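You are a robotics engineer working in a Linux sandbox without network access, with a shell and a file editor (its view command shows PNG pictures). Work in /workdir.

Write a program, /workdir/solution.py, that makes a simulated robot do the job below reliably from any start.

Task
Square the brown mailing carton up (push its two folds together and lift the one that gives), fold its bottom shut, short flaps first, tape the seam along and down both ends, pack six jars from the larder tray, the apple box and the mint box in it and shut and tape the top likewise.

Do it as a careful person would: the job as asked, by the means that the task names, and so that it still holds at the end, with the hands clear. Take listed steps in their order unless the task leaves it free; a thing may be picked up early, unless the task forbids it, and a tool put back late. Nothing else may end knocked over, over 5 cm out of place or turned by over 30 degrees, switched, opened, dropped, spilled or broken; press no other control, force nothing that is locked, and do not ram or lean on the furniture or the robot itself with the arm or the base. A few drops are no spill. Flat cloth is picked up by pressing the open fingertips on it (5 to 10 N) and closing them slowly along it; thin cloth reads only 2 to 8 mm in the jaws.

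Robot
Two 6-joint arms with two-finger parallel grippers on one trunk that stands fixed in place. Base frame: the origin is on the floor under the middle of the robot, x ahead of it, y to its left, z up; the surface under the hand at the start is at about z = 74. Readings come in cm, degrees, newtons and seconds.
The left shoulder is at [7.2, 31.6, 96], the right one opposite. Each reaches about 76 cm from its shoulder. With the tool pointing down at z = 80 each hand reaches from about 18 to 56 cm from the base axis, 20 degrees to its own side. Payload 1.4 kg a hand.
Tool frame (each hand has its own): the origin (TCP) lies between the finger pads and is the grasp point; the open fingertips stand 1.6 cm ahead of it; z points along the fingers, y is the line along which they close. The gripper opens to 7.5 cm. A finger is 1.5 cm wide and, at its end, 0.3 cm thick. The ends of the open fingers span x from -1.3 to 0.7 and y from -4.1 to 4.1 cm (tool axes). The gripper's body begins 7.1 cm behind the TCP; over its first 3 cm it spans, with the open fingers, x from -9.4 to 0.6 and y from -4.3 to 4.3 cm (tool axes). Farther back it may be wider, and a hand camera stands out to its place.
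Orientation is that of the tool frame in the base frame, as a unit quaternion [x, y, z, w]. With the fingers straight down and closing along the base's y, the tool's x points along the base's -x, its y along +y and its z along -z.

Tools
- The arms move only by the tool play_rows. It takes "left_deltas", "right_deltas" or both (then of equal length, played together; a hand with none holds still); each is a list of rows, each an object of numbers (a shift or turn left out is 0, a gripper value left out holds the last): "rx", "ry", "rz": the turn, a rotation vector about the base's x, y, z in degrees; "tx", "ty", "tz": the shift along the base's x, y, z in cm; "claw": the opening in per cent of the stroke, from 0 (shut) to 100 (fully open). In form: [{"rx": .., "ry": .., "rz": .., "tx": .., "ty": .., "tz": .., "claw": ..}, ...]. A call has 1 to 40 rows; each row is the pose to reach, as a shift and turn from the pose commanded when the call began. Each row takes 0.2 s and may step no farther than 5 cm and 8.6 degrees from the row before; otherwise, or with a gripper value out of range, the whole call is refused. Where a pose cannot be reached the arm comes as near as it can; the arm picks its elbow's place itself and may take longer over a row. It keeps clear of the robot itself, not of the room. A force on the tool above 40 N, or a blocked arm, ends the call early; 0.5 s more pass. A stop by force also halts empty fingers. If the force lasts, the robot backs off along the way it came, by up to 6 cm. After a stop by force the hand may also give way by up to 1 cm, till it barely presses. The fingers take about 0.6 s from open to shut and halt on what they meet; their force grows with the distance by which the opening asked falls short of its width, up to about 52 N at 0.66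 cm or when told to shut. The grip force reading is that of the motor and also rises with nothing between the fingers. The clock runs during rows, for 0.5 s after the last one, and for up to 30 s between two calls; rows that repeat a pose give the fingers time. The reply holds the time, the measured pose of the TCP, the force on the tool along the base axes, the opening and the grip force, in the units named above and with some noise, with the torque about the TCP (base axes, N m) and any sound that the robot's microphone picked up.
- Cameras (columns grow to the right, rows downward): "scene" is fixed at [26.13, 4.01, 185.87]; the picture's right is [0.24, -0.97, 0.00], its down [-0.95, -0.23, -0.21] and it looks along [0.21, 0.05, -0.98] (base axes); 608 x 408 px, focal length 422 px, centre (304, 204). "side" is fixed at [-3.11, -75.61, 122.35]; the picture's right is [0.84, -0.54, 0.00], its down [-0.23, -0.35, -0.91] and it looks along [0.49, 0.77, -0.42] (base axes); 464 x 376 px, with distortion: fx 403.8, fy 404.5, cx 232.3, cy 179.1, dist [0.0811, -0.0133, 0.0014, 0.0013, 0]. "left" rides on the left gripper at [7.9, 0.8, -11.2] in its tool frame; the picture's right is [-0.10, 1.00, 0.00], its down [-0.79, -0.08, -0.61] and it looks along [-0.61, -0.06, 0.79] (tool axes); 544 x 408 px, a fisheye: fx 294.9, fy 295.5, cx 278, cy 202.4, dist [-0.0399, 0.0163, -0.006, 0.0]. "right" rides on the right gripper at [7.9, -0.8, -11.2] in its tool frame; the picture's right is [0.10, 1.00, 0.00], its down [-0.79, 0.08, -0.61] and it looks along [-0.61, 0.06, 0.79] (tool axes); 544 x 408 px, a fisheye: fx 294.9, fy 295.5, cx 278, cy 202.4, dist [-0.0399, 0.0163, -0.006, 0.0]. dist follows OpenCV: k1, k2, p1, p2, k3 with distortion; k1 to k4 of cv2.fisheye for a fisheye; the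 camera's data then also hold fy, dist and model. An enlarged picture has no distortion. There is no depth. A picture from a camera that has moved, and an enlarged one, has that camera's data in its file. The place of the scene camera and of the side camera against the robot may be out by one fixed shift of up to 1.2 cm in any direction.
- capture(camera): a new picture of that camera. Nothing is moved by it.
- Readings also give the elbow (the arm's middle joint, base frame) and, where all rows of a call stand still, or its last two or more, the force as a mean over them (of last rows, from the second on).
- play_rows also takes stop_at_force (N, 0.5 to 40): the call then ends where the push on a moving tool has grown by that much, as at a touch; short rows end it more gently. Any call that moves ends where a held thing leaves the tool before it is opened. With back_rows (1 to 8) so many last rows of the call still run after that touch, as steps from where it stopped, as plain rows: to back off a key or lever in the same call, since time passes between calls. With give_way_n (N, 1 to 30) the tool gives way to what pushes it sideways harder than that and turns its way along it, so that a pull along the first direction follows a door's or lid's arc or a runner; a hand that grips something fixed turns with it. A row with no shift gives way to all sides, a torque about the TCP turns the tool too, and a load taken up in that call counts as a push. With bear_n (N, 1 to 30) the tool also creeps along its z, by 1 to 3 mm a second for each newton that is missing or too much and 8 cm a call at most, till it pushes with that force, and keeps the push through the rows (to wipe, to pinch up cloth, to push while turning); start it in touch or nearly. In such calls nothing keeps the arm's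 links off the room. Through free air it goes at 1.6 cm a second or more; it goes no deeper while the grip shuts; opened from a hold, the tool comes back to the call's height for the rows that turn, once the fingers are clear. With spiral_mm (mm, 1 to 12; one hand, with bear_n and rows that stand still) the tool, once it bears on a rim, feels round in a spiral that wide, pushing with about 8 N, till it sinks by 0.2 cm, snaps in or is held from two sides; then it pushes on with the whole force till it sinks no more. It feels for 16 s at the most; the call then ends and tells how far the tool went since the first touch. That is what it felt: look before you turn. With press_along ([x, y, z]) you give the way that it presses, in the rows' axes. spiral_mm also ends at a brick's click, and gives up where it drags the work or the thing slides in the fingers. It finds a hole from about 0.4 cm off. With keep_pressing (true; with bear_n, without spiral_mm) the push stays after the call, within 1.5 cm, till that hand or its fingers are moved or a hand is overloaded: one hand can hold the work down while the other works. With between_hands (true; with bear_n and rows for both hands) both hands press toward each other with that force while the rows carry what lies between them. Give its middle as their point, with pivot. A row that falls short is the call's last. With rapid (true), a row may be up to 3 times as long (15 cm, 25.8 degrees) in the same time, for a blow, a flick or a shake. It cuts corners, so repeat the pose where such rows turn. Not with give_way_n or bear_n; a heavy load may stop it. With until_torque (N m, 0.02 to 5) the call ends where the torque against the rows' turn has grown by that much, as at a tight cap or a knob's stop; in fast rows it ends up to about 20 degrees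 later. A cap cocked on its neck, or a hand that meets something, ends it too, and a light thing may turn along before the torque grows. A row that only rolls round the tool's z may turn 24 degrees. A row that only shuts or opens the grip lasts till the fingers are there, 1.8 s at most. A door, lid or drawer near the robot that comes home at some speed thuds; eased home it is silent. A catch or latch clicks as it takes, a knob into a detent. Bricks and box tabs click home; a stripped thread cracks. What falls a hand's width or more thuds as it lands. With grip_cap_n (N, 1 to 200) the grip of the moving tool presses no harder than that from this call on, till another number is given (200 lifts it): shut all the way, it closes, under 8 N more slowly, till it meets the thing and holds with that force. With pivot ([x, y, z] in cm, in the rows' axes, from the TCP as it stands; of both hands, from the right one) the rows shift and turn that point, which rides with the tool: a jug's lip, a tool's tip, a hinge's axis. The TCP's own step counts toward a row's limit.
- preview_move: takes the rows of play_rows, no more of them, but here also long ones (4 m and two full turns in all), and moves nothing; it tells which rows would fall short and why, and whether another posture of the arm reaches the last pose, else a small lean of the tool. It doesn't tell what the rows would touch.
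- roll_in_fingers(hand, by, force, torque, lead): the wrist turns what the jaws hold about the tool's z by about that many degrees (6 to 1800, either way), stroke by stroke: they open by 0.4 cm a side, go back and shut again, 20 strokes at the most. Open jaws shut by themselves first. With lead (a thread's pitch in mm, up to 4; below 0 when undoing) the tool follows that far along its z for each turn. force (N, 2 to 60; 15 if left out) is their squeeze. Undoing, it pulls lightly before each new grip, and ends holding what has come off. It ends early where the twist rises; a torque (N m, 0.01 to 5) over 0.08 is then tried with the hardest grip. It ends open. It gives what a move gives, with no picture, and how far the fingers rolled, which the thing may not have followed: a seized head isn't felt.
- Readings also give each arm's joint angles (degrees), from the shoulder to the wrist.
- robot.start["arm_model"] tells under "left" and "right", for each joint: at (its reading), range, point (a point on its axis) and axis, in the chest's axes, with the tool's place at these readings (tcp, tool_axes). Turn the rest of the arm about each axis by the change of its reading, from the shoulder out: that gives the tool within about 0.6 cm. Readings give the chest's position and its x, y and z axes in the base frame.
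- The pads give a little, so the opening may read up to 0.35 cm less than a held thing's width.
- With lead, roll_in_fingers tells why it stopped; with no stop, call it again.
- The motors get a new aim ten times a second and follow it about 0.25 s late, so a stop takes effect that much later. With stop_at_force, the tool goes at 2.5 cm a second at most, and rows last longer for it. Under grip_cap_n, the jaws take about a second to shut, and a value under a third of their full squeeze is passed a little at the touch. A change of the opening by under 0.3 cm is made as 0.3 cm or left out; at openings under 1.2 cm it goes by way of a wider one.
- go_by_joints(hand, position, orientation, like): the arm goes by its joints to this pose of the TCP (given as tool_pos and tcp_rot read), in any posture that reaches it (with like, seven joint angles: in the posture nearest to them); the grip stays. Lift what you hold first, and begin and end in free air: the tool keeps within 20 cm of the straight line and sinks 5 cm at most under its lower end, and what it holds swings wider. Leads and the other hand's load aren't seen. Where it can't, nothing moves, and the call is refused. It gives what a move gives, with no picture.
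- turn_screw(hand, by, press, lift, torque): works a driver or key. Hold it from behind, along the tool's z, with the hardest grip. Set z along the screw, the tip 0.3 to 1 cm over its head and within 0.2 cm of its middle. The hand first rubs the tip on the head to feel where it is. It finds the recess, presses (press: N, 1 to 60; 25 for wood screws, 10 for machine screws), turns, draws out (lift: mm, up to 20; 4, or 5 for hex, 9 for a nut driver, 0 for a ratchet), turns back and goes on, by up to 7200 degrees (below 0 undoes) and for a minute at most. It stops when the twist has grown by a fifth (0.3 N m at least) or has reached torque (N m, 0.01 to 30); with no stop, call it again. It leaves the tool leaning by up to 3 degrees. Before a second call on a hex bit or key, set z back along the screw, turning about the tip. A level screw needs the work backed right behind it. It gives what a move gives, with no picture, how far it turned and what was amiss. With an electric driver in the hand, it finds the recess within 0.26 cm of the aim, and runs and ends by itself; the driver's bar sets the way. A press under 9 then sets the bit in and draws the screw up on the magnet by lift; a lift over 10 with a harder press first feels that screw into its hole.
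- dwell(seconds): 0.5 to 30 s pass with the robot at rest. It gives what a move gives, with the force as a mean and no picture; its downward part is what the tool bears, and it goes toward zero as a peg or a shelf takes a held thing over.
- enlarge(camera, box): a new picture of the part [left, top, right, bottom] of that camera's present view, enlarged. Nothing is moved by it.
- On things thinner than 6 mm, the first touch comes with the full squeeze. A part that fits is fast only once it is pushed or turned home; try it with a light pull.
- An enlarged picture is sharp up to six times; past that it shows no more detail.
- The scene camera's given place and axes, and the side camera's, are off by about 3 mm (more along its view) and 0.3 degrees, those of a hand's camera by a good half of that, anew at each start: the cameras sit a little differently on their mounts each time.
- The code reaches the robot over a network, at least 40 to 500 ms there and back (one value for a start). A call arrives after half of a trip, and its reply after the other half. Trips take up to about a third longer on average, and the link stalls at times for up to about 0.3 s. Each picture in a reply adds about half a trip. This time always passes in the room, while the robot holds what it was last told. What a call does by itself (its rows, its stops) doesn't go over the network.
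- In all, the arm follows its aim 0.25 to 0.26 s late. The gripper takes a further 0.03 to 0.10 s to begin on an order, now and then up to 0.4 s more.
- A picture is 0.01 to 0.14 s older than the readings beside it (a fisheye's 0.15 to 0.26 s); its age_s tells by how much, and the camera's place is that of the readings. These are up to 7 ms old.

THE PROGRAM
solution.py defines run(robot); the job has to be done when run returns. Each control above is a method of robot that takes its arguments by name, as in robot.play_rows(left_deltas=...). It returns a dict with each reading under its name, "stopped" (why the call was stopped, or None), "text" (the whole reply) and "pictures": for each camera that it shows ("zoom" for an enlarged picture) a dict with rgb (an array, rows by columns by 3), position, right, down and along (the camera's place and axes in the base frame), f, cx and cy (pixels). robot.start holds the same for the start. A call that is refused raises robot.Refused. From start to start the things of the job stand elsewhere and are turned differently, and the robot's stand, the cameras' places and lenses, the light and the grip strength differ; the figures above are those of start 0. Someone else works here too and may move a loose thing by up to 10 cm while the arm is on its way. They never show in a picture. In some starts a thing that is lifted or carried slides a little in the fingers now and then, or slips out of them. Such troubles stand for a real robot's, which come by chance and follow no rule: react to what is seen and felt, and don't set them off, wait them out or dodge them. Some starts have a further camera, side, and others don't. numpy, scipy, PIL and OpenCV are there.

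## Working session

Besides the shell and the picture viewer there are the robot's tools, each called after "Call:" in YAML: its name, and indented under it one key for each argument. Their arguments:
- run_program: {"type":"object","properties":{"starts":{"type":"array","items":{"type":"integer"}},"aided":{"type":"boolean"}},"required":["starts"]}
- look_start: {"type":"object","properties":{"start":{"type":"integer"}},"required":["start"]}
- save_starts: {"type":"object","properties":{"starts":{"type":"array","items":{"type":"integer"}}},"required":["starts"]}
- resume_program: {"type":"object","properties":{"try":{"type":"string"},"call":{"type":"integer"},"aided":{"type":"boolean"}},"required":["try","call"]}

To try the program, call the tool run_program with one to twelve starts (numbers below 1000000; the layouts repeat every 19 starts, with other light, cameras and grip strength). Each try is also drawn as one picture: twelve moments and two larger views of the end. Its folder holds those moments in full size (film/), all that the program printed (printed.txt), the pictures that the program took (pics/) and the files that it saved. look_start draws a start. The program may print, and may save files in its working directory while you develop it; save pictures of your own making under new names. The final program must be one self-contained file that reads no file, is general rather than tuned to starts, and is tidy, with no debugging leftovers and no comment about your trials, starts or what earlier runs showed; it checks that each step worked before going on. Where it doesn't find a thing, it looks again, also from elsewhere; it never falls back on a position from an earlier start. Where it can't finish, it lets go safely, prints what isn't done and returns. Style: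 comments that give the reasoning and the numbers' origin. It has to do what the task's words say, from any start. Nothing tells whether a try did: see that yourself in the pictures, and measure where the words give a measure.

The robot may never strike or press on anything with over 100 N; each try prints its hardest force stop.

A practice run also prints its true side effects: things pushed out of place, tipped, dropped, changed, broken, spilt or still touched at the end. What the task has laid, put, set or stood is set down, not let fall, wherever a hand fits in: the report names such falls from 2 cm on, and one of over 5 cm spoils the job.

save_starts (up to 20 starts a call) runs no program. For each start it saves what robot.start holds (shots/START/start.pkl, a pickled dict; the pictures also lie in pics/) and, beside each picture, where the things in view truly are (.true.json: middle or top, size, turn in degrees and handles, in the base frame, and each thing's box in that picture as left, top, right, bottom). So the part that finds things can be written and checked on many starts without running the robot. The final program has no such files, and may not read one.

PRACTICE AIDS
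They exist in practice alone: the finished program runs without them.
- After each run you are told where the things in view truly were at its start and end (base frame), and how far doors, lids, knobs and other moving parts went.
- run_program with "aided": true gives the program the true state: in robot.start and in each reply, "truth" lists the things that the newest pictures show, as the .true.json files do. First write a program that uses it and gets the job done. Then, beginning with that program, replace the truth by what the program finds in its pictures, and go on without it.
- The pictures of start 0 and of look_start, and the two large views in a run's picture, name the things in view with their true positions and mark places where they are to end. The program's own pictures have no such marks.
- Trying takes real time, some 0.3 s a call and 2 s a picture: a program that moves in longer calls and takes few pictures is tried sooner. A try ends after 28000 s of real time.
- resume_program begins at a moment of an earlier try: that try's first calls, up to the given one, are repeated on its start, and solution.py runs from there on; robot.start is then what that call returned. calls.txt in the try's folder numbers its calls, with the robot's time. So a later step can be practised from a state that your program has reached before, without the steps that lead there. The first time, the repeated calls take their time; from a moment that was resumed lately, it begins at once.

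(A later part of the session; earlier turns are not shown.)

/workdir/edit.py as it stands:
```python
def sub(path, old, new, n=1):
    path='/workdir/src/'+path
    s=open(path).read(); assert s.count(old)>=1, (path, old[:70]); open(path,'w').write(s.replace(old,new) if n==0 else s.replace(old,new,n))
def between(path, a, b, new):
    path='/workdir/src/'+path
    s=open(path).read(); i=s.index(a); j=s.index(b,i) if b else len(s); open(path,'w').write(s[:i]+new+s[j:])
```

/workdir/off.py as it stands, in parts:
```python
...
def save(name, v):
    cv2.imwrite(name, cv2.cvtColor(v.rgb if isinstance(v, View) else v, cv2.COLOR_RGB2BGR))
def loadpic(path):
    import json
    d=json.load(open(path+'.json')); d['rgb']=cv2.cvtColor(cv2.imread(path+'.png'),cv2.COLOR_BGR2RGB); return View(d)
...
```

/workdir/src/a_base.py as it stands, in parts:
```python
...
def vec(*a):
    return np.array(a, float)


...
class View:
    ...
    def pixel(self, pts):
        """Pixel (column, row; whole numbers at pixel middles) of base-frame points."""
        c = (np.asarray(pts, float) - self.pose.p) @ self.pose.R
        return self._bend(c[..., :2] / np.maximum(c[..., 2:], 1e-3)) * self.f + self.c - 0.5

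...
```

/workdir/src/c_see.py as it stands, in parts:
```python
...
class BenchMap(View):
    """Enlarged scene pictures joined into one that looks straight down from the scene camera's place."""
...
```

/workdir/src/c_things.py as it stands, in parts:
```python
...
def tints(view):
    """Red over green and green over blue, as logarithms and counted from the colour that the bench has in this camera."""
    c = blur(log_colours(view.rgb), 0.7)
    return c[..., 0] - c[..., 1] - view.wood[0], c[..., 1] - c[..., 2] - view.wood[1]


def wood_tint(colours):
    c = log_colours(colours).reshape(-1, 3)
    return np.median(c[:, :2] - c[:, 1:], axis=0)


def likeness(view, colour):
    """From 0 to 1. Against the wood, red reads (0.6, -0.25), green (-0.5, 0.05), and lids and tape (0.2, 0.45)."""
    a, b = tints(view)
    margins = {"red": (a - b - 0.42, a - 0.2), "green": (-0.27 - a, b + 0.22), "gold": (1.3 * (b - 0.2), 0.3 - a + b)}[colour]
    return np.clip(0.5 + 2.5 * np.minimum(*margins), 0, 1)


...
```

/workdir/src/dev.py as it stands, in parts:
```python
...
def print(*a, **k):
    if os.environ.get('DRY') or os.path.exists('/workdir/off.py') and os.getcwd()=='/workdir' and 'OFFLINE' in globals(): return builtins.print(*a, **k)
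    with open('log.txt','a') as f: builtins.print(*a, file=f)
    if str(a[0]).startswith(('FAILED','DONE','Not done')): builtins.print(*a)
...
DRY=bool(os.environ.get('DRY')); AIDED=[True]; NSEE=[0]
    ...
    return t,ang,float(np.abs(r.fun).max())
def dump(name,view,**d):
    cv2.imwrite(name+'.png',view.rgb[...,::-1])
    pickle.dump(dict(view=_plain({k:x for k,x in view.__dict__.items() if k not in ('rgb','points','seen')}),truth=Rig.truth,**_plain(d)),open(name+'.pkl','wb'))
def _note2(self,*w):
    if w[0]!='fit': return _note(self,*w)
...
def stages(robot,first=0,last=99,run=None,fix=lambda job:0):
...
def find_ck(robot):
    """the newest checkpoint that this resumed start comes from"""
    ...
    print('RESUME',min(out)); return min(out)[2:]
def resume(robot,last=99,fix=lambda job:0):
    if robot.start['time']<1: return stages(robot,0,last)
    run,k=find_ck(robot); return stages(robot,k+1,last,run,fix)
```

Call:
run_program:
  starts: [41,42,43,58,65,66]
  aided: true

```text
start 41: the program crashed; ended at 68 s after 45 calls; force stops 0; side effects: none; picture: runs/060_start41/film.png
truly, at the start (base frame, cm): brown mailing carton middle [42.4, 1.3, 74.2], turned -78.0 degrees; jar middle [57.4, 30.7, 77.7], turned -90.0 degrees; brown mailing carton inside top [38.3, 0.4, 81.8], turned -78.0 degrees; jar middle [49.5, 22.3, 77.7], turned -99.0 degrees; jar middle [41.6, 22.3, 77.7], turned -90.0 degrees; jar middle [41.6, 30.7, 77.7], turned -99.0 degrees; jar middle [57.4, 22.3, 77.7], turned -81.0 degrees; jar middle [49.5, 30.7, 77.7], turned -81.0 degrees; apple box middle [48.6, -47.2, 77.6], turned -69.0 degrees; mint box middle [56.0, -47.6, 77.6], turned -59.0 degrees; brown mailing carton back bottom flap middle [37.0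, -15.1, 75.1], turned to 0.0 degrees (shut 90.0, open 0.0); brown mailing carton front bottom flap middle [34.0, -0.5, 74.2], turned to 0.0 degrees (shut 90.0, open 0.0); brown mailing carton right bottom flap middle [38.0, -18.5, 74.4], turned to -0.0 degrees (shut 90.0, open 0.0); brown mailing carton left bottom flap middle [33.6, 3.1, 74.8], turned to 0.0 degrees (shut 90.0, open 0.0); brown mailing carton back wall middle [45.4, -13.4, 75.1], turned to 178.0 degrees (shut 90.0, open 0.0); brown mailing carton right wall middle [46.1, -16.9, 74.4], turned to 2.0 degrees (shut 90.0, open 0.0)
truly, at the end (base frame, cm): jar middle [57.4, 30.7, 77.7], turned -90.0 degrees; brown mailing carton inside top [38.3, 0.4, 81.8], turned -78.0 degrees; jar middle [49.5, 22.3, 77.7], turned -99.0 degrees; jar middle [41.6, 22.3, 77.7], turned -90.0 degrees; jar middle [41.6, 30.7, 77.7], turned -99.0 degrees; jar middle [57.4, 22.3, 77.7], turned -81.0 degrees; jar middle [49.5, 30.7, 77.7], turned -81.0 degrees; apple box middle [48.6, -47.2, 77.6], turned -69.0 degrees; mint box middle [56.0, -47.6, 77.6], turned -59.0 degrees; red tape gun middle [51.5, -31.7, 76.9], turned 13.0 degrees; brown mailing carton right wall middle [46.1, -16.9, 74.4], turned to 2.0 degrees (shut 90.0, open 0.0); brown mailing carton right bottom flap middle [38.0, -18.5, 74.4], turned to -0.0 degrees (shut 90.0, open 0.0); brown mailing carton back wall middle [45.4, -13.4, 75.1], turned to 178.0 degrees (shut 90.0, open 0.0); brown mailing carton right top flap middle [54.2, -15.2, 74.4], turned to -0.0 degrees (shut 90.0, open 0.0); brown mailing carton back bottom flap middle [37.0, -15.1, 75.1], turned to 0.0 degrees (shut 90.0, open 0.0); brown mailing carton back top flap middle [53.9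, -11.7, 75.1], turned to 0.0 degrees (shut 90.0, open 0.0)
truly, parts that move: brown mailing carton back bottom flap turns from 90 (shut) to 0 (open) degrees: 0 at the start, 0 to 0 on the way, 0 at the end; brown mailing carton front bottom flap turns from 90 (shut) to 0 (open) degrees: 0 at the start, 0 to 0 on the way, 0 at the end; brown mailing carton right bottom flap turns from 90 (shut) to 0 (open) degrees: -0 at the start, -0 to -0 on the way, -0 at the end; brown mailing carton left bottom flap turns from 90 (shut) to 0 (open) degrees: 0 at the start, 0 to 0 on the way, 0 at the end; brown mailing carton back wall turns from 90 (shut) to 0 (open) degrees: 178 at the start, 178 to 178 on the way, 178 at the end; brown mailing carton right wall turns from 90 (shut) to 0 (open) degrees: 2 at the start, 2 to 2 on the way, 2 at the end; brown mailing carton right top flap turns from 90 (shut) to 0 (open) degrees: -0 at the start, -0 to -0 on the way, -0 at the end; brown mailing carton back top flap turns from 90 (shut) to 0 (open) degrees: 0 at the start, 0 to 0 on the way, 0 at the end
Traceback (most recent call last):
  File "solution.py", line 2758, in run
    resume(robot,99)
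    ~~~~~~^^^^^^^^^^
  File "solution.py", line 2754, in resume
    if robot.start['time']<1: return stages(robot,0,last)
                                     ~~~~~~^^^^^^^^^^^^^^
  File "solution.py", line 2729, in stages
    try: job.persist(steps[k][1])
         ~~~~~~~~~~~^^^^^^^^^^^^^
  File "solution.py", line 2457, in persist
    step()
    ~~~~^^
  File "solution.py", line 2430, in <lambda>
    ("move the tape gun aside", lambda: self.bring(self.things["tape gun"], self.parking)),
                                        ~~~~~~~~~~^^^^^^^^^^^^^^^^^^^^^^^^^^^^^^^^^^^^^^^
  File "solution.py", line 1873, in bring
    if change(thing.pose, goal) > 2 and not any(self.shift(thing, [goal]) for _ in range(4)):
                                            ~~~^^^^^^^^^^^^^^^^^^^^^^^^^^^^^^^^^^^^^^^^^^^^^
  File "solution.py", line 1873, in <genexpr>
    if change(thing.pose, goal) > 2 and not any(self.shift(thing, [goal]) for _ in range(4)):
                                                ~~~~~~~~~~^^^^^^^^^^^^^^^
  File "solution.py", line 1867, in shift
    if self.take(side, thing, [grip]) is None:
       ~~~~~~~~~^^^^^^^^^^^^^^^^^^^^^
  File "solution.py", line 1795, in take
    if self.refind(thing, side) > 1.2:
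       ~~~~~~~~~~~^^^^^^^^^^^^^
  File "solution.py", line 1729, in refind
    found = self.search(thing, rig.look(side), thing.centre, 7) if side else None
            ~~~~~~~~~~~^^^^^^^^^^^^^^^^^^^^^^^^^^^^^^^^^^^^^^^^
  File "solution.py", line 2709, in _search2
    dump('find%03d'%NCALL[0],view,name=thing.name,near=near,half=half,things=self.things,true=t,off=self.off,corner=self.corner)
    ~~~~^^^^^^^^^^^^^^^^^^^^^^^^^^^^^^^^^^^^^^^^^^^^^^^^^^^^^^^^^^^^^^^^^^^^^^^^^^^^^^^^^^^^^^^^^^^^^^^^^^^^^^^^^^^^^^^^^^^^^^^^
TypeError: dump() got multiple values for argument 'name'

start 42: the program crashed; ended at 54 s after 39 calls; force stops 0; side effects: none; picture: runs/060_start42/film.png
truly, at the start (base frame, cm): brown mailing carton middle [46.8, -1.4, 74.2], turned -110.0 degrees; jar middle [54.5, 17.3, 77.7], turned -99.0 degrees; brown mailing carton inside top [42.8, 0.0, 81.8], turned -110.0 degrees; jar middle [54.5, 25.7, 77.7], turned -81.0 degrees; jar middle [62.4, 17.3, 77.7], turned -81.0 degrees; jar middle [62.4, 25.7, 77.7], turned -90.0 degrees; jar middle [46.6, 25.7, 77.7], turned -99.0 degrees; jar middle [46.6, 17.3, 77.7], turned -90.0 degrees; apple box middle [48.8, -52.2, 77.6], turned -100.0 degrees; mint box middle [63.3, -55.7, 77.6], turned -74.0 degrees; brown mailing carton back bottom flap middle [33.6, -12.6, 75.1], turned to 0.0 degrees (shut 90.0, open 0.0); brown mailing carton right bottom flap middle [32.7, -16.0, 74.4], turned to -0.0 degrees (shut 90.0, open 0.0); brown mailing carton back wall middle [41.7, -15.5, 75.1], turned to 178.0 degrees (shut 90.0, open 0.0); brown mailing carton right wall middle [40.5, -18.9, 74.4], turned to 2.0 degrees (shut 90.0, open 0.0); brown mailing carton front bottom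 flap middle [38.7, 1.5, 74.2], turned to 0.0 degrees (shut 90.0, open 0.0); brown mailing carton left bottom flap middle [40.2, 4.7, 74.8], turned to 0.0 degrees (shut 90.0, open 0.0)
truly, at the end (base frame, cm): jar middle [54.5, 17.3, 77.7], turned -99.0 degrees; brown mailing carton inside top [42.8, 0.0, 81.8], turned -110.0 degrees; jar middle [54.5, 25.7, 77.7], turned -81.0 degrees; jar middle [62.4, 17.3, 77.7], turned -81.0 degrees; jar middle [62.4, 25.7, 77.7], turned -90.0 degrees; jar middle [46.6, 25.7, 77.7], turned -99.0 degrees; jar middle [46.6, 17.3, 77.7], turned -90.0 degrees; apple box middle [48.8, -52.2, 77.6], turned -100.0 degrees; mint box middle [63.3, -55.7, 77.6], turned -74.0 degrees; red tape gun middle [55.6, -35.8, 76.9], turned -8.0 degrees; brown mailing carton right top flap middle [48.2, -21.7, 74.4], turned to -0.0 degrees (shut 90.0, open 0.0); brown mailing carton back top flap middle [49.8, -18.5, 75.1], turned to 0.0 degrees (shut 90.0, open 0.0); brown mailing carton right wall middle [40.5, -18.9, 74.4], turned to 2.0 degrees (shut 90.0, open 0.0); brown mailing carton back wall middle [41.7, -15.5, 75.1], turned to 178.0 degrees (shut 90.0, open 0.0); brown mailing carton right bottom flap middle [32.7, -16.0, 74.4], turned to -0.0 degrees (shut 90.0, open 0.0); brown mailing carton back bottom flap middle [33.6, -12.6, 75.1], turned to 0.0 degrees (shut 90.0, open 0.0)
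truly, parts that move: brown mailing carton back bottom flap turns from 90 (shut) to 0 (open) degrees: 0 at the start, 0 to 0 on the way, 0 at the end; brown mailing carton right bottom flap turns from 90 (shut) to 0 (open) degrees: -0 at the start, -0 to -0 on the way, -0 at the end; brown mailing carton back wall turns from 90 (shut) to 0 (open) degrees: 178 at the start, 178 to 178 on the way, 178 at the end; brown mailing carton right wall turns from 90 (shut) to 0 (open) degrees: 2 at the start, 2 to 2 on the way, 2 at the end; brown mailing carton front bottom flap turns from 90 (shut) to 0 (open) degrees: 0 at the start, 0 to 0 on the way, 0 at the end; brown mailing carton left bottom flap turns from 90 (shut) to 0 (open) degrees: 0 at the start, 0 to 0 on the way, 0 at the end; brown mailing carton right top flap turns from 90 (shut) to 0 (open) degrees: -0 at the start, -0 to -0 on the way, -0 at the end; brown mailing carton back top flap turns from 90 (shut) to 0 (open) degrees: 0 at the start, 0 to 0 on the way, 0 at the end
Traceback (most recent call last):
  File "solution.py", line 2758, in run
    resume(robot,99)
    ~~~~~~^^^^^^^^^^
  File "solution.py", line 2754, in resume
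    if robot.start['time']<1: return stages(robot,0,last)
                                     ~~~~~~^^^^^^^^^^^^^^
  File "solution.py", line 2729, in stages
    try: job.persist(steps[k][1])
         ~~~~~~~~~~~^^^^^^^^^^^^^
  File "solution.py", line 2457, in persist
    step()
    ~~~~^^
  File "solution.py", line 2430, in <lambda>
    ("move the tape gun aside", lambda: self.bring(self.things["tape gun"], self.parking)),
                                        ~~~~~~~~~~^^^^^^^^^^^^^^^^^^^^^^^^^^^^^^^^^^^^^^^
  File "solution.py", line 1873, in bring
    if change(thing.pose, goal) > 2 and not any(self.shift(thing, [goal]) for _ in range(4)):
                                            ~~~^^^^^^^^^^^^^^^^^^^^^^^^^^^^^^^^^^^^^^^^^^^^^
  File "solution.py", line 1873, in <genexpr>
    if change(thing.pose, goal) > 2 and not any(self.shift(thing, [goal]) for _ in range(4)):
                                                ~~~~~~~~~~^^^^^^^^^^^^^^^
  File "solution.py", line 1867, in shift
    if self.take(side, thing, [grip]) is None:
       ~~~~~~~~~^^^^^^^^^^^^^^^^^^^^^
  File "solution.py", line 1795, in take
    if self.refind(thing, side) > 1.2:
       ~~~~~~~~~~~^^^^^^^^^^^^^
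  File "solution.py", line 1729, in refind
    found = self.search(thing, rig.look(side), thing.centre, 7) if side else None
            ~~~~~~~~~~~^^^^^^^^^^^^^^^^^^^^^^^^^^^^^^^^^^^^^^^^
  File "solution.py", line 2709, in _search2
    dump('find%03d'%NCALL[0],view,name=thing.name,near=near,half=half,things=self.things,true=t,off=self.off,corner=self.corner)
    ~~~~^^^^^^^^^^^^^^^^^^^^^^^^^^^^^^^^^^^^^^^^^^^^^^^^^^^^^^^^^^^^^^^^^^^^^^^^^^^^^^^^^^^^^^^^^^^^^^^^^^^^^^^^^^^^^^^^^^^^^^^^
TypeError: dump() got multiple values for argument 'name'

start 43: the program crashed; ended at 53 s after 45 calls; force stops 0; side effects: none; picture: runs/060_start43/film.png
truly, at the start (base frame, cm): brown mailing carton middle [49.6, 19.0, 74.2], turned -90.0 degrees; jar middle [62.4, 45.7, 77.7], turned -90.0 degrees; brown mailing carton inside top [45.4, 19.0, 81.8], turned -90.0 degrees; jar middle [54.5, 45.7, 77.7], turned -81.0 degrees; jar middle [46.6, 45.7, 77.7], turned -99.0 degrees; jar middle [54.5, 37.3, 77.7], turned -99.0 degrees; jar middle [46.6, 37.3, 77.7], turned -90.0 degrees; jar middle [62.4, 37.3, 77.7], turned -81.0 degrees; apple box middle [47.6, -33.5, 77.6], turned -109.0 degrees; mint box middle [61.1, -35.3, 77.6], turned -93.0 degrees; brown mailing carton back bottom flap middle [40.9, 4.0, 75.1], turned to 0.0 degrees (shut 90.0, open 0.0); brown mailing carton right bottom flap middle [41.3, 0.5, 74.4], turned to -0.0 degrees (shut 90.0, open 0.0); brown mailing carton back wall middle [49.6, 4.0, 75.1], turned to 178.0 degrees (shut 90.0, open 0.0); brown mailing carton front bottom flap middle [41.0, 19.0, 74.2], turned to 0.0 degrees (shut 90.0, open 0.0); brown mailing carton left bottom flap middle [41.4, 22.5, 74.8],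 turned to 0.0 degrees (shut 90.0, open 0.0); brown mailing carton left wall middle [49.6, 22.5, 74.8], turned to 2.0 degrees (shut 90.0, open 0.0)
truly, at the end (base frame, cm): brown mailing carton middle [49.6, 19.0, 74.2], turned -90.0 degrees; jar middle [62.4, 45.7, 77.7], turned -90.0 degrees; brown mailing carton inside top [45.4, 19.0, 81.8], turned -90.0 degrees; jar middle [54.5, 45.7, 77.7], turned -81.0 degrees; jar middle [46.6, 45.7, 77.7], turned -99.0 degrees; jar middle [54.5, 37.3, 77.7], turned -99.0 degrees; jar middle [46.6, 37.3, 77.7], turned -90.0 degrees; jar middle [62.4, 37.3, 77.7], turned -81.0 degrees; apple box middle [47.6, -33.5, 77.6], turned -109.0 degrees; mint box middle [61.1, -35.3, 77.6], turned -93.0 degrees; red tape gun middle [59.8, -18.0, 76.9], turned -9.0 degrees; brown mailing carton right top flap middle [57.8, 0.5, 74.4], turned to -0.0 degrees (shut 90.0, open 0.0); brown mailing carton right wall middle [49.6, 0.5, 74.4], turned to 2.0 degrees (shut 90.0, open 0.0); brown mailing carton back top flap middle [58.2, 4.0, 75.1], turned to 0.0 degrees (shut 90.0, open 0.0); brown mailing carton back wall middle [49.6, 4.0, 75.1], turned to 178.0 degrees (shut 90.0, open 0.0); brown mailing carton right bottom flap middle [41.3, 0.5, 74.4], turned to -0.0 degrees (shut 90.0, open 0.0)
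truly, parts that move: brown mailing carton back bottom flap turns from 90 (shut) to 0 (open) degrees: 0 at the start, 0 to 0 on the way, 0 at the end; brown mailing carton right bottom flap turns from 90 (shut) to 0 (open) degrees: -0 at the start, -0 to -0 on the way, -0 at the end; brown mailing carton back wall turns from 90 (shut) to 0 (open) degrees: 178 at the start, 178 to 178 on the way, 178 at the end; brown mailing carton front bottom flap turns from 90 (shut) to 0 (open) degrees: 0 at the start, 0 to 0 on the way, 0 at the end; brown mailing carton left bottom flap turns from 90 (shut) to 0 (open) degrees: 0 at the start, 0 to 0 on the way, 0 at the end; brown mailing carton left wall turns from 90 (shut) to 0 (open) degrees: 2 at the start, 2 to 2 on the way, 2 at the end; brown mailing carton left top flap turns from 90 (shut) to 0 (open) degrees: 0 at the start, 0 to 0 on the way, 0 at the end; brown mailing carton front top flap turns from 90 (shut) to 0 (open) degrees: 0 at the start, 0 to 0 on the way, 0 at the end
Traceback (most recent call last):
  File "solution.py", line 2758, in run
    resume(robot,99)
    ~~~~~~^^^^^^^^^^
  File "solution.py", line 2754, in resume
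    if robot.start['time']<1: return stages(robot,0,last)
                                     ~~~~~~^^^^^^^^^^^^^^
  File "solution.py", line 2729, in stages
    try: job.persist(steps[k][1])
         ~~~~~~~~~~~^^^^^^^^^^^^^
  File "solution.py", line 2457, in persist
    step()
    ~~~~^^
  File "solution.py", line 2430, in <lambda>
    ("move the tape gun aside", lambda: self.bring(self.things["tape gun"], self.parking)),
                                        ~~~~~~~~~~^^^^^^^^^^^^^^^^^^^^^^^^^^^^^^^^^^^^^^^
  File "solution.py", line 1873, in bring
    if change(thing.pose, goal) > 2 and not any(self.shift(thing, [goal]) for _ in range(4)):
                                            ~~~^^^^^^^^^^^^^^^^^^^^^^^^^^^^^^^^^^^^^^^^^^^^^
  File "solution.py", line 1873, in <genexpr>
    if change(thing.pose, goal) > 2 and not any(self.shift(thing, [goal]) for _ in range(4)):
                                                ~~~~~~~~~~^^^^^^^^^^^^^^^
  File "solution.py", line 1867, in shift
    if self.take(side, thing, [grip]) is None:
       ~~~~~~~~~^^^^^^^^^^^^^^^^^^^^^
  File "solution.py", line 1795, in take
    if self.refind(thing, side) > 1.2:
       ~~~~~~~~~~~^^^^^^^^^^^^^
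  File "solution.py", line 1729, in refind
    found = self.search(thing, rig.look(side), thing.centre, 7) if side else None
            ~~~~~~~~~~~^^^^^^^^^^^^^^^^^^^^^^^^^^^^^^^^^^^^^^^^
  File "solution.py", line 2709, in _search2
    dump('find%03d'%NCALL[0],view,name=thing.name,near=near,half=half,things=self.things,true=t,off=self.off,corner=self.corner)
    ~~~~^^^^^^^^^^^^^^^^^^^^^^^^^^^^^^^^^^^^^^^^^^^^^^^^^^^^^^^^^^^^^^^^^^^^^^^^^^^^^^^^^^^^^^^^^^^^^^^^^^^^^^^^^^^^^^^^^^^^^^^^
TypeError: dump() got multiple values for argument 'name'

start 58: the program crashed; ended at 79 s after 45 calls; force stops 0; side effects: none; picture: runs/060_start58/film.png
truly, at the start (base frame, cm): brown mailing carton middle [49.0, -10.9, 74.2], turned -113.0 degrees; jar middle [46.6, 17.3, 77.7], turned -90.0 degrees; brown mailing carton inside top [45.1, -9.3, 81.9], turned -113.0 degrees; jar middle [62.4, 17.3, 77.7], turned -81.0 degrees; jar middle [62.4, 25.7, 77.7], turned -90.0 degrees; jar middle [46.6, 25.7, 77.7], turned -99.0 degrees; jar middle [54.5, 25.7, 77.7], turned -81.0 degrees; jar middle [54.5, 17.3, 77.7], turned -99.0 degrees; apple box middle [48.6, -54.3, 77.6], turned -89.0 degrees; mint box middle [64.2, -55.4, 77.6], turned -102.0 degrees; brown mailing carton back bottom flap middle [35.2, -21.4, 75.1], turned to 0.0 degrees (shut 90.0, open 0.0); brown mailing carton right bottom flap middle [34.2, -24.8, 74.4], turned to -0.0 degrees (shut 90.0, open 0.0); brown mailing carton front bottom flap middle [41.0, -7.6, 74.2], turned to 0.0 degrees (shut 90.0, open 0.0); brown mailing carton back wall middle [43.2, -24.8, 75.1], turned to 178.0 degrees (shut 90.0, open 0.0); brown mailing carton left bottom flap middle [42.7, -4.5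, 74.9], turned to 0.0 degrees (shut 90.0, open 0.0); brown mailing carton right wall middle [41.8, -28.0, 74.4], turned to 2.0 degrees (shut 90.0, open 0.0)
truly, at the end (base frame, cm): jar middle [46.6, 17.3, 77.7], turned -90.0 degrees; brown mailing carton inside top [45.1, -9.3, 81.9], turned -113.0 degrees; jar middle [62.4, 17.3, 77.7], turned -81.0 degrees; jar middle [62.4, 25.7, 77.7], turned -90.0 degrees; jar middle [46.6, 25.7, 77.7], turned -99.0 degrees; jar middle [54.5, 25.7, 77.7], turned -81.0 degrees; jar middle [54.5, 17.3, 77.7], turned -99.0 degrees; apple box middle [48.6, -54.3, 77.6], turned -89.0 degrees; mint box middle [64.2, -55.4, 77.6], turned -102.0 degrees; red tape gun middle [57.2, -37.2, 76.9], turned -2.0 degrees; brown mailing carton back top flap middle [51.2, -28.1, 75.1], turned to 0.3 degrees (shut 90.0, open 0.0); brown mailing carton right wall middle [41.8, -28.0, 74.4], turned to 2.0 degrees (shut 90.0, open 0.0); brown mailing carton back wall middle [43.2, -24.8, 75.1], turned to 178.0 degrees (shut 90.0, open 0.0); brown mailing carton right bottom flap middle [34.2, -24.8, 74.4], turned to -0.0 degrees (shut 90.0, open 0.0); brown mailing carton back bottom flap middle [35.2, -21.4, 75.1], turned to 0.0 degrees (shut 90.0, open 0.0); brown mailing carton front top flap middle [56.9, -14.3, 74.2], turned to 0.0 degrees (shut 90.0, open 0.0)
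truly, parts that move: brown mailing carton back bottom flap turns from 90 (shut) to 0 (open) degrees: 0 at the start, 0 to 0 on the way, 0 at the end; brown mailing carton right bottom flap turns from 90 (shut) to 0 (open) degrees: -0 at the start, -0 to -0 on the way, -0 at the end; brown mailing carton front bottom flap turns from 90 (shut) to 0 (open) degrees: 0 at the start, 0 to 0 on the way, 0 at the end; brown mailing carton back wall turns from 90 (shut) to 0 (open) degrees: 178 at the start, 178 to 178 on the way, 178 at the end; brown mailing carton left bottom flap turns from 90 (shut) to 0 (open) degrees: 0 at the start, 0 to 0 on the way, 0 at the end; brown mailing carton right wall turns from 90 (shut) to 0 (open) degrees: 2 at the start, 2 to 2 on the way, 2 at the end; brown mailing carton back top flap turns from 90 (shut) to 0 (open) degrees: 0.3 at the start, 0.3 to 0.3 on the way, 0.3 at the end; brown mailing carton front top flap turns from 90 (shut) to 0 (open) degrees: 0 at the start, 0 to 0 on the way, 0 at the end
Traceback (most recent call last):
  File "solution.py", line 2758, in run
    resume(robot,99)
    ~~~~~~^^^^^^^^^^
  File "solution.py", line 2754, in resume
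    if robot.start['time']<1: return stages(robot,0,last)
                                     ~~~~~~^^^^^^^^^^^^^^
  File "solution.py", line 2729, in stages
    try: job.persist(steps[k][1])
         ~~~~~~~~~~~^^^^^^^^^^^^^
  File "solution.py", line 2457, in persist
    step()
    ~~~~^^
  File "solution.py", line 2430, in <lambda>
    ("move the tape gun aside", lambda: self.bring(self.things["tape gun"], self.parking)),
                                        ~~~~~~~~~~^^^^^^^^^^^^^^^^^^^^^^^^^^^^^^^^^^^^^^^
  File "solution.py", line 1873, in bring
    if change(thing.pose, goal) > 2 and not any(self.shift(thing, [goal]) for _ in range(4)):
                                            ~~~^^^^^^^^^^^^^^^^^^^^^^^^^^^^^^^^^^^^^^^^^^^^^
  File "solution.py", line 1873, in <genexpr>
    if change(thing.pose, goal) > 2 and not any(self.shift(thing, [goal]) for _ in range(4)):
                                                ~~~~~~~~~~^^^^^^^^^^^^^^^
  File "solution.py", line 1867, in shift
    if self.take(side, thing, [grip]) is None:
       ~~~~~~~~~^^^^^^^^^^^^^^^^^^^^^
  File "solution.py", line 1795, in take
    if self.refind(thing, side) > 1.2:
       ~~~~~~~~~~~^^^^^^^^^^^^^
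  File "solution.py", line 1729, in refind
    found = self.search(thing, rig.look(side), thing.centre, 7) if side else None
            ~~~~~~~~~~~^^^^^^^^^^^^^^^^^^^^^^^^^^^^^^^^^^^^^^^^
  File "solution.py", line 2709, in _search2
    dump('find%03d'%NCALL[0],view,name=thing.name,near=near,half=half,things=self.things,true=t,off=self.off,corner=self.corner)
    ~~~~^^^^^^^^^^^^^^^^^^^^^^^^^^^^^^^^^^^^^^^^^^^^^^^^^^^^^^^^^^^^^^^^^^^^^^^^^^^^^^^^^^^^^^^^^^^^^^^^^^^^^^^^^^^^^^^^^^^^^^^^
TypeError: dump() got multiple values for argument 'name'

start 65: the program crashed; ended at 230 s after 155 calls; force stops 0; side effects: none; picture: runs/060_start65/film.png
truly, at the start (base frame, cm): brown mailing carton middle [35.2, 3.1, 74.2], turned -93.0 degrees; jar middle [31.6, 30.7, 77.7], turned -99.0 degrees; brown mailing carton inside top [31.0, 3.3, 81.8], turned -93.0 degrees; jar middle [39.5, 22.3, 77.7], turned -99.0 degrees; jar middle [47.4, 30.7, 77.7], turned -90.0 degrees; jar middle [31.6, 22.3, 77.7], turned -90.0 degrees; jar middle [39.5, 30.7, 77.7], turned -81.0 degrees; jar middle [47.4, 22.3, 77.7], turned -81.0 degrees; apple box middle [36.4, -50.4, 77.6], turned -95.0 degrees; mint box middle [47.8, -47.2, 77.6], turned -88.0 degrees; brown mailing carton back bottom flap middle [25.7, -11.4, 75.1], turned to 0.0 degrees (shut 90.0, open 0.0); brown mailing carton back wall middle [34.3, -11.9, 75.1], turned to 178.0 degrees (shut 90.0, open 0.0); larder tray middle [39.5, 26.5, 74.7], turned -90.0 degrees; brown mailing carton front bottom flap middle [26.5, 3.6, 74.2], turned to 0.0 degrees (shut 90.0, open 0.0); brown mailing carton left bottom flap middle [27.1, 7.1, 74.8], turned to 0.0 degrees (shut 90.0, open 0.0); brown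 mailing carton left wall middle [35.4, 6.6, 74.8], turned to 2.0 degrees (shut 90.0, open 0.0)
truly, at the end (base frame, cm): brown mailing carton middle [35.2, 3.1, 74.2], turned -93.0 degrees; jar middle [31.6, 30.7, 77.7], turned -99.0 degrees; brown mailing carton inside top [31.0, 3.3, 81.8], turned -93.0 degrees; jar middle [39.5, 22.3, 77.7], turned -99.0 degrees; jar middle [47.4, 30.7, 77.7], turned -90.0 degrees; jar middle [31.6, 22.3, 77.7], turned -90.0 degrees; jar middle [39.5, 30.7, 77.7], turned -81.0 degrees; jar middle [47.4, 22.3, 77.7], turned -81.0 degrees; apple box middle [36.4, -50.4, 77.6], turned -95.0 degrees; mint box middle [47.8, -47.2, 77.6], turned -88.0 degrees; red tape gun middle [40.7, -29.4, 76.9], turned -3.0 degrees; brown mailing carton right wall middle [34.1, -15.4, 74.4], turned to 2.0 degrees (shut 90.0, open 0.0); brown mailing carton right top flap middle [42.3, -15.9, 74.4], turned to -0.0 degrees (shut 90.0, open 0.0); brown mailing carton right bottom flap middle [25.8, -14.9, 74.4], turned to -0.0 degrees (shut 90.0, open 0.0); brown mailing carton back wall middle [34.3, -11.9, 75.1], turned to 178.0 degrees (shut 90.0, open 0.0); brown mailing carton back top flap middle [42.9, -12.4, 75.1], turned to 0.0 degrees (shut 90.0, open 0.0)
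truly, parts that move: brown mailing carton back bottom flap turns from 90 (shut) to 0 (open) degrees: 0 at the start, 0 to 0 on the way, 0 at the end; brown mailing carton back wall turns from 90 (shut) to 0 (open) degrees: 178 at the start, 178 to 178 on the way, 178 at the end; brown mailing carton front bottom flap turns from 90 (shut) to 0 (open) degrees: 0 at the start, 0 to 0 on the way, 0 at the end; brown mailing carton left bottom flap turns from 90 (shut) to 0 (open) degrees: 0 at the start, 0 to 0 on the way, 0 at the end; brown mailing carton left wall turns from 90 (shut) to 0 (open) degrees: 2 at the start, 2 to 2 on the way, 2 at the end; brown mailing carton back top flap turns from 90 (shut) to 0 (open) degrees: 0 at the start, 0 to 0 on the way, 0 at the end; brown mailing carton right top flap turns from 90 (shut) to 0 (open) degrees: -0 at the start, -0 to -0 on the way, -0 at the end; brown mailing carton right wall turns from 90 (shut) to 0 (open) degrees: 2 at the start, 2 to 2 on the way, 2 at the end
Traceback (most recent call last):
  File "solution.py", line 2758, in run
    resume(robot,99)
    ~~~~~~^^^^^^^^^^
  File "solution.py", line 2754, in resume
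    if robot.start['time']<1: return stages(robot,0,last)
                                     ~~~~~~^^^^^^^^^^^^^^
  File "solution.py", line 2729, in stages
    try: job.persist(steps[k][1])
         ~~~~~~~~~~~^^^^^^^^^^^^^
  File "solution.py", line 2457, in persist
    step()
    ~~~~^^
  File "solution.py", line 2430, in <lambda>
    ("move the tape gun aside", lambda: self.bring(self.things["tape gun"], self.parking)),
                                        ~~~~~~~~~~^^^^^^^^^^^^^^^^^^^^^^^^^^^^^^^^^^^^^^^
  File "solution.py", line 1873, in bring
    if change(thing.pose, goal) > 2 and not any(self.shift(thing, [goal]) for _ in range(4)):
                                            ~~~^^^^^^^^^^^^^^^^^^^^^^^^^^^^^^^^^^^^^^^^^^^^^
  File "solution.py", line 1873, in <genexpr>
    if change(thing.pose, goal) > 2 and not any(self.shift(thing, [goal]) for _ in range(4)):
                                                ~~~~~~~~~~^^^^^^^^^^^^^^^
  File "solution.py", line 1867, in shift
    if self.take(side, thing, [grip]) is None:
       ~~~~~~~~~^^^^^^^^^^^^^^^^^^^^^
  File "solution.py", line 1795, in take
    if self.refind(thing, side) > 1.2:
       ~~~~~~~~~~~^^^^^^^^^^^^^
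  File "solution.py", line 1729, in refind
    found = self.search(thing, rig.look(side), thing.centre, 7) if side else None
            ~~~~~~~~~~~^^^^^^^^^^^^^^^^^^^^^^^^^^^^^^^^^^^^^^^^
  File "solution.py", line 2709, in _search2
    dump('find%03d'%NCALL[0],view,name=thing.name,near=near,half=half,things=self.things,true=t,off=self.off,corner=self.corner)
    ~~~~^^^^^^^^^^^^^^^^^^^^^^^^^^^^^^^^^^^^^^^^^^^^^^^^^^^^^^^^^^^^^^^^^^^^^^^^^^^^^^^^^^^^^^^^^^^^^^^^^^^^^^^^^^^^^^^^^^^^^^^^
TypeError: dump() got multiple values for argument 'name'

start 66: the program crashed; ended at 76 s after 45 calls; force stops 0; side effects: none; picture: runs/060_start66/film.png
truly, at the start (base frame, cm): jar middle [59.5, 35.7, 77.7], turned -81.0 degrees; brown mailing carton inside top [48.2, 9.7, 81.8], turned -113.0 degrees; jar middle [67.4, 27.3, 77.7], turned -81.0 degrees; jar middle [67.4, 35.7, 77.7], turned -90.0 degrees; jar middle [51.6, 27.3, 77.7], turned -90.0 degrees; jar middle [51.6, 35.7, 77.7], turned -99.0 degrees; jar middle [59.5, 27.3, 77.7], turned -99.0 degrees; apple box middle [52.4, -44.8, 77.6], turned -84.0 degrees; mint box middle [67.8, -44.9, 77.6], turned -117.0 degrees; brown mailing carton right bottom flap middle [37.3, -5.8, 74.4], turned to -0.0 degrees (shut 90.0, open 0.0); brown mailing carton back bottom flap middle [38.3, -2.4, 75.1], turned to 0.0 degrees (shut 90.0, open 0.0); brown mailing carton right wall middle [44.9, -9.0, 74.4], turned to 2.0 degrees (shut 90.0, open 0.0); brown mailing carton back wall middle [46.3, -5.8, 75.1], turned to 178.0 degrees (shut 90.0, open 0.0); brown mailing carton front bottom flap middle [44.1, 11.4, 74.2], turned to 0.0 degrees (shut 90.0, open 0.0); brown mailing carton right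 top flap middle [52.5, -12.2, 74.4], turned to -0.0 degrees (shut 90.0, open 0.0); brown mailing carton back top flap middle [54.2, -9.1, 75.1], turned to 0.0 degrees (shut 90.0, open 0.0)
truly, at the end (base frame, cm): brown mailing carton middle [52.1, 8.1, 74.2], turned -113.0 degrees; jar middle [59.5, 35.7, 77.7], turned -81.0 degrees; brown mailing carton inside top [48.2, 9.7, 81.8], turned -113.0 degrees; jar middle [67.4, 27.3, 77.7], turned -81.0 degrees; jar middle [67.4, 35.7, 77.7], turned -90.0 degrees; jar middle [51.6, 27.3, 77.7], turned -90.0 degrees; jar middle [51.6, 35.7, 77.7], turned -99.0 degrees; jar middle [59.5, 27.3, 77.7], turned -99.0 degrees; apple box middle [52.4, -44.8, 77.6], turned -84.0 degrees; mint box middle [67.8, -44.9, 77.6], turned -117.0 degrees; red tape gun middle [65.9, -29.8, 76.9], turned -3.0 degrees; brown mailing carton right top flap middle [52.5, -12.2, 74.4], turned to -0.0 degrees (shut 90.0, open 0.0); brown mailing carton back top flap middle [54.2, -9.1, 75.1], turned to 0.0 degrees (shut 90.0, open 0.0); brown mailing carton right wall middle [44.9, -9.0, 74.4], turned to 2.0 degrees (shut 90.0, open 0.0); brown mailing carton back wall middle [46.3, -5.8, 75.1], turned to 178.0 degrees (shut 90.0, open 0.0); brown mailing carton right bottom flap middle [37.3, -5.8, 74.4], turned to -0.0 degrees (shut 90.0, open 0.0)
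truly, parts that move: brown mailing carton right bottom flap turns from 90 (shut) to 0 (open) degrees: -0 at the start, -0 to -0 on the way, -0 at the end; brown mailing carton back bottom flap turns from 90 (shut) to 0 (open) degrees: 0 at the start, 0 to 0 on the way, 0 at the end; brown mailing carton right wall turns from 90 (shut) to 0 (open) degrees: 2 at the start, 2 to 2 on the way, 2 at the end; brown mailing carton back wall turns from 90 (shut) to 0 (open) degrees: 178 at the start, 178 to 178 on the way, 178 at the end; brown mailing carton front bottom flap turns from 90 (shut) to 0 (open) degrees: 0 at the start, 0 to 0 on the way, 0 at the end; brown mailing carton right top flap turns from 90 (shut) to 0 (open) degrees: -0 at the start, -0 to -0 on the way, -0 at the end; brown mailing carton back top flap turns from 90 (shut) to 0 (open) degrees: 0 at the start, 0 to 0 on the way, 0 at the end; brown mailing carton left bottom flap turns from 90 (shut) to 0 (open) degrees: 0 at the start, 0 to 0 on the way, 0 at the end
Traceback (most recent call last):
  File "solution.py", line 2758, in run
    resume(robot,99)
    ~~~~~~^^^^^^^^^^
  File "solution.py", line 2754, in resume
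    if robot.start['time']<1: return stages(robot,0,last)
                                     ~~~~~~^^^^^^^^^^^^^^
  File "solution.py", line 2729, in stages
    try: job.persist(steps[k][1])
         ~~~~~~~~~~~^^^^^^^^^^^^^
  File "solution.py", line 2457, in persist
    step()
    ~~~~^^
  File "solution.py", line 2430, in <lambda>
    ("move the tape gun aside", lambda: self.bring(self.things["tape gun"], self.parking)),
                                        ~~~~~~~~~~^^^^^^^^^^^^^^^^^^^^^^^^^^^^^^^^^^^^^^^
  File "solution.py", line 1873, in bring
    if change(thing.pose, goal) > 2 and not any(self.shift(thing, [goal]) for _ in range(4)):
                                            ~~~^^^^^^^^^^^^^^^^^^^^^^^^^^^^^^^^^^^^^^^^^^^^^
  File "solution.py", line 1873, in <genexpr>
    if change(thing.pose, goal) > 2 and not any(self.shift(thing, [goal]) for _ in range(4)):
                                                ~~~~~~~~~~^^^^^^^^^^^^^^^
  File "solution.py", line 1867, in shift
    if self.take(side, thing, [grip]) is None:
       ~~~~~~~~~^^^^^^^^^^^^^^^^^^^^^
  File "solution.py", line 1795, in take
    if self.refind(thing, side) > 1.2:
       ~~~~~~~~~~~^^^^^^^^^^^^^
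  File "solution.py", line 1729, in refind
    found = self.search(thing, rig.look(side), thing.centre, 7) if side else None
            ~~~~~~~~~~~^^^^^^^^^^^^^^^^^^^^^^^^^^^^^^^^^^^^^^^^
  File "solution.py", line 2709, in _search2
    dump('find%03d'%NCALL[0],view,name=thing.name,near=near,half=half,things=self.things,true=t,off=self.off,corner=self.corner)
    ~~~~^^^^^^^^^^^^^^^^^^^^^^^^^^^^^^^^^^^^^^^^^^^^^^^^^^^^^^^^^^^^^^^^^^^^^^^^^^^^^^^^^^^^^^^^^^^^^^^^^^^^^^^^^^^^^^^^^^^^^^^^
TypeError: dump() got multiple values for argument 'name'
```

```bash
cd /workdir && python3 - <<'EOF'
from edit import *
sub('dev.py','def dump(name,view,**d):\n    cv2.imwrite(name+\'.png\',view.rgb[...,::-1])','def dump(file,view,**d):\n    cv2.imwrite(file+\'.png\',view.rgb[...,::-1])')
sub('dev.py',"open(name+'.pkl','wb'))\ndef _note2","open(file+'.pkl','wb'))\ndef _note2")
sub('dev.py','''def resume(robot,last=99,fix=lambda job:0):
    if robot.start['time']<1: return stages(robot,0,last)
    run,k=find_ck(robot); return stages(robot,k+1,last,run,fix)''','''def resume(robot,last=99,fix=lambda job:0):
    try:
        if robot.start['time']<1: return stages(robot,0,last)
        run,k=find_ck(robot); return stages(robot,k+1,last,run,fix)
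    except Exception as e:
        if DRY: raise
        import traceback; print(traceback.format_exc()); print('FAILED crash',repr(e))''')
EOF
cat runs/060_start65/log.txt | cut -c1-250; for s in 41 58 66; do cat runs/060_start$s/log.txt | cut -c1-200; done
```

```text
===== 0 look the bench over call 0 t 0
[36] 48s MISHAP cannot find the tape gun
[74] 102s MISHAP cannot find the tape gun
[112] 157s MISHAP cannot find the tape gun
corner [ 12.1 -65.5] off [-1.28  0.89  0.  ] {'tape gun': ([37.3, -30.5], -3), 'jar 1': ([30.5, 31.3], 0), 'jar 2': ([46.3, 22.7], 0), 'jar 3': ([46.3, 31.3], 0), 'jar 4': ([30.5, 22.8], 0), 'jar 5': ([38.4, 22.7], 0), 'jar 6': ([38.4, 31.2], 0), 'ap
CHECKPOINT 0 call 151 time 216.7
===== 1 find room to work in call 151 t 217
[151] 217s margins 2.19 2.15 2.11 6.89 2.28
flat (33.5 -3.6 -3) lane (40.0 -10.5 -5) standing (39.0 -7.0 126) spot (42.0 -6.0 115) upright (40.0 -1.0 134) parking (26.0 -48.0 50) cpu 6
CHECKPOINT 1 call 152 time 224.0
===== 2 move the tape gun aside call 152 t 224
[152] 224s shift tape gun 16 True 2.65 ('right', array([ 27.4, -44. ,  76.9]), array([0., 0., 1.]))
[155] 229s fits tape gun [(np.float64(0.43), [41.3, -29.3, 76.9])]
===== 0 look the bench over call 0 t 0
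corner [ 23.95 -66.7 ] off [ 0.56 -0.13  0.  ] {'tape gun': ([50.3, -34.4], 14), 'jar 1': ([42.2, 22.0], 0), 'jar 2': ([50.1, 22.0], 0), 'jar 3': ([42.2, 30.5], 0), 'jar 4': ([58.0, 22.0], 0), 'jar 5'
CHECKPOINT 0 call 41 time 56.2
===== 1 find room to work in call 41 t 56
[41] 56s margins 2.19 2.15 2.82 7.38 2.05
flat (44.5 -6.2 12) lane (44.5 -12.0 10) standing (40.0 -8.0 126) spot (42.0 -6.0 115) upright (40.0 -1.0 134) parking (32.0 -48.0 50) cpu 4
CHECKPOINT 1 call 42 time 61.5
===== 2 move the tape gun aside call 42 t 62
[42] 62s shift tape gun 16 True 2.65 ('right', array([ 33.4, -44. ,  76.9]), array([0., 0., 1.]))
[45] 67s fits tape gun [(np.float64(0.72), [53.8, -31.8, 76.9])]
===== 0 look the bench over call 0 t 0
corner [ 29.2 -71.8] off [ 0.72 -0.25  0.  ] {'tape gun': ([55.6, -39.2], -1), 'jar 1': ([63.1, 25.3], 0), 'jar 2': ([63.1, 16.8], 0), 'jar 3': ([47.3, 25.4], 0), 'jar 4': ([47.2, 16.9], 0), 'jar 5': 
CHECKPOINT 0 call 41 time 59.6
===== 1 find room to work in call 41 t 60
[41] 60s margins 2.11 2.15 2.04 3.65 1.68
flat (46.8 -18.1 -24) lane (46.0 -18.0 -15) standing (41.0 -7.0 130) spot (42.0 -6.0 115) upright (40.0 -1.0 134) parking (34.0 -52.0 30) cpu 12
CHECKPOINT 1 call 42 time 72.7
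===== 2 move the tape gun aside call 42 t 73
[42] 73s shift tape gun 5 True 1.22 ('right', array([ 36.7, -48.7,  76.9]), array([0., 0., 1.]))
[45] 79s fits tape gun [(np.float64(0.73), [59.9, -37.6, 76.9])]
===== 0 look the bench over call 0 t 0
corner [ 33.1 -60.1] off [-0.39 -0.24  0.  ] {'tape gun': ([63.2, -32.0], -2), 'jar 1': ([51.1, 35.2], 0), 'jar 2': ([59.0, 35.2], 0), 'jar 3': ([59.0, 26.8], 0), 'jar 4': ([67.0, 35.2], 0), 'jar 5': 
CHECKPOINT 0 call 41 time 48.2
===== 1 find room to work in call 41 t 48
[41] 48s margins 1.43 1.9 2.28 2.8 2.47
flat (48.8 0.9 -23) lane (47.5 -6.0 -15) standing (44.0 -4.0 130) spot (42.0 -6.0 115) upright (43.0 1.0 134) parking (38.0 -46.0 60) cpu 20
CHECKPOINT 1 call 42 time 69.2
===== 2 move the tape gun aside call 42 t 69
[42] 69s shift tape gun 12 True 2.65 ('right', array([ 38.7, -41.8,  76.9]), array([0., 0., 1.]))
[45] 75s fits tape gun [(np.float64(0.43), [67.5, -30.9, 76.9])]
```

```bash
cd /workdir && ls runs/060_start65/pics | head -24 | tr '\n' ' '; cat > k2.py <<'EOF'
exec(open('off.py').read())
fs=sorted(glob.glob('runs/060_start65/pics/*.png')); print(len(fs))
import re
z=[f for f in fs if 'zoom' in f]; print(z[:14])
tiles=[loadpic(f[:-4]) for f in z[:4]]
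b=BenchMap(tiles)
middle = b.seen & (np.abs(b.points[..., 1]) < 45) & (np.abs(b.points[..., 0] - 55) < 20)
b.wood=wood_tint(b.rgb[middle]); print(b.wood)
a,c=tints(b)
for name,p in dict(hub=(43.2,-28.2,79.3),handle=(31,-30.2,78),apple=(35.3,-49.5,81.2),mint=(46.6,-46.3,81.2),lid=(30.5,31.3,81)).items():
    u,v=b.pixel(vec(*p)).astype(int); print(name,a[v,u],c[v,u],b.rgb[v,u])
save('v.png',np.hstack([b.rgb,np.repeat((likeness(b,'red')*255).astype(np.uint8)[...,None],3,-1)]))
EOF
OMP_NUM_THREADS=1 python3 k2.py
```

```text
000_left.json 000_left.png 000_right.json 000_right.png 000_scene.json 000_scene.png 000_side.json 000_side.png 002_scene.json 002_scene.png 003_zoom.json 003_zoom.png 004_zoom.json 004_zoom.png 005_zoom.json 005_zoom.png 006_zoom.json 006_zoom.png 009_left.json 009_left.png 010_right.json 010_right.png 012_left.json 012_left.png 109
['runs/060_start65/pics/003_zoom.png', 'runs/060_start65/pics/004_zoom.png', 'runs/060_start65/pics/005_zoom.png', 'runs/060_start65/pics/006_zoom.png', 'runs/060_start65/pics/040_zoom.png', 'runs/060_start65/pics/041_zoom.png', 'runs/060_start65/pics/042_zoom.png', 'runs/060_start65/pics/043_zoom.png', 'runs/060_start65/pics/049_zoom.png', 'runs/060_start65/pics/050_zoom.png', 'runs/060_start65/pics/051_zoom.png', 'runs/060_start65/pics/052_zoom.png', 'runs/060_start65/pics/086_zoom.png', 'runs/060_start65/pics/087_zoom.png']
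[0.26 0.36]
hub 0.18493843 -0.3144169 [212 134 127]
handle 0.18686914 -0.3270836 [217 136 132]
apple 0.60404015 -0.21365738 [179  72  61]
mint -0.5429034 0.12119007 [ 88 121  71]
lid 0.12226677 0.47116113 [101  67  25]
```

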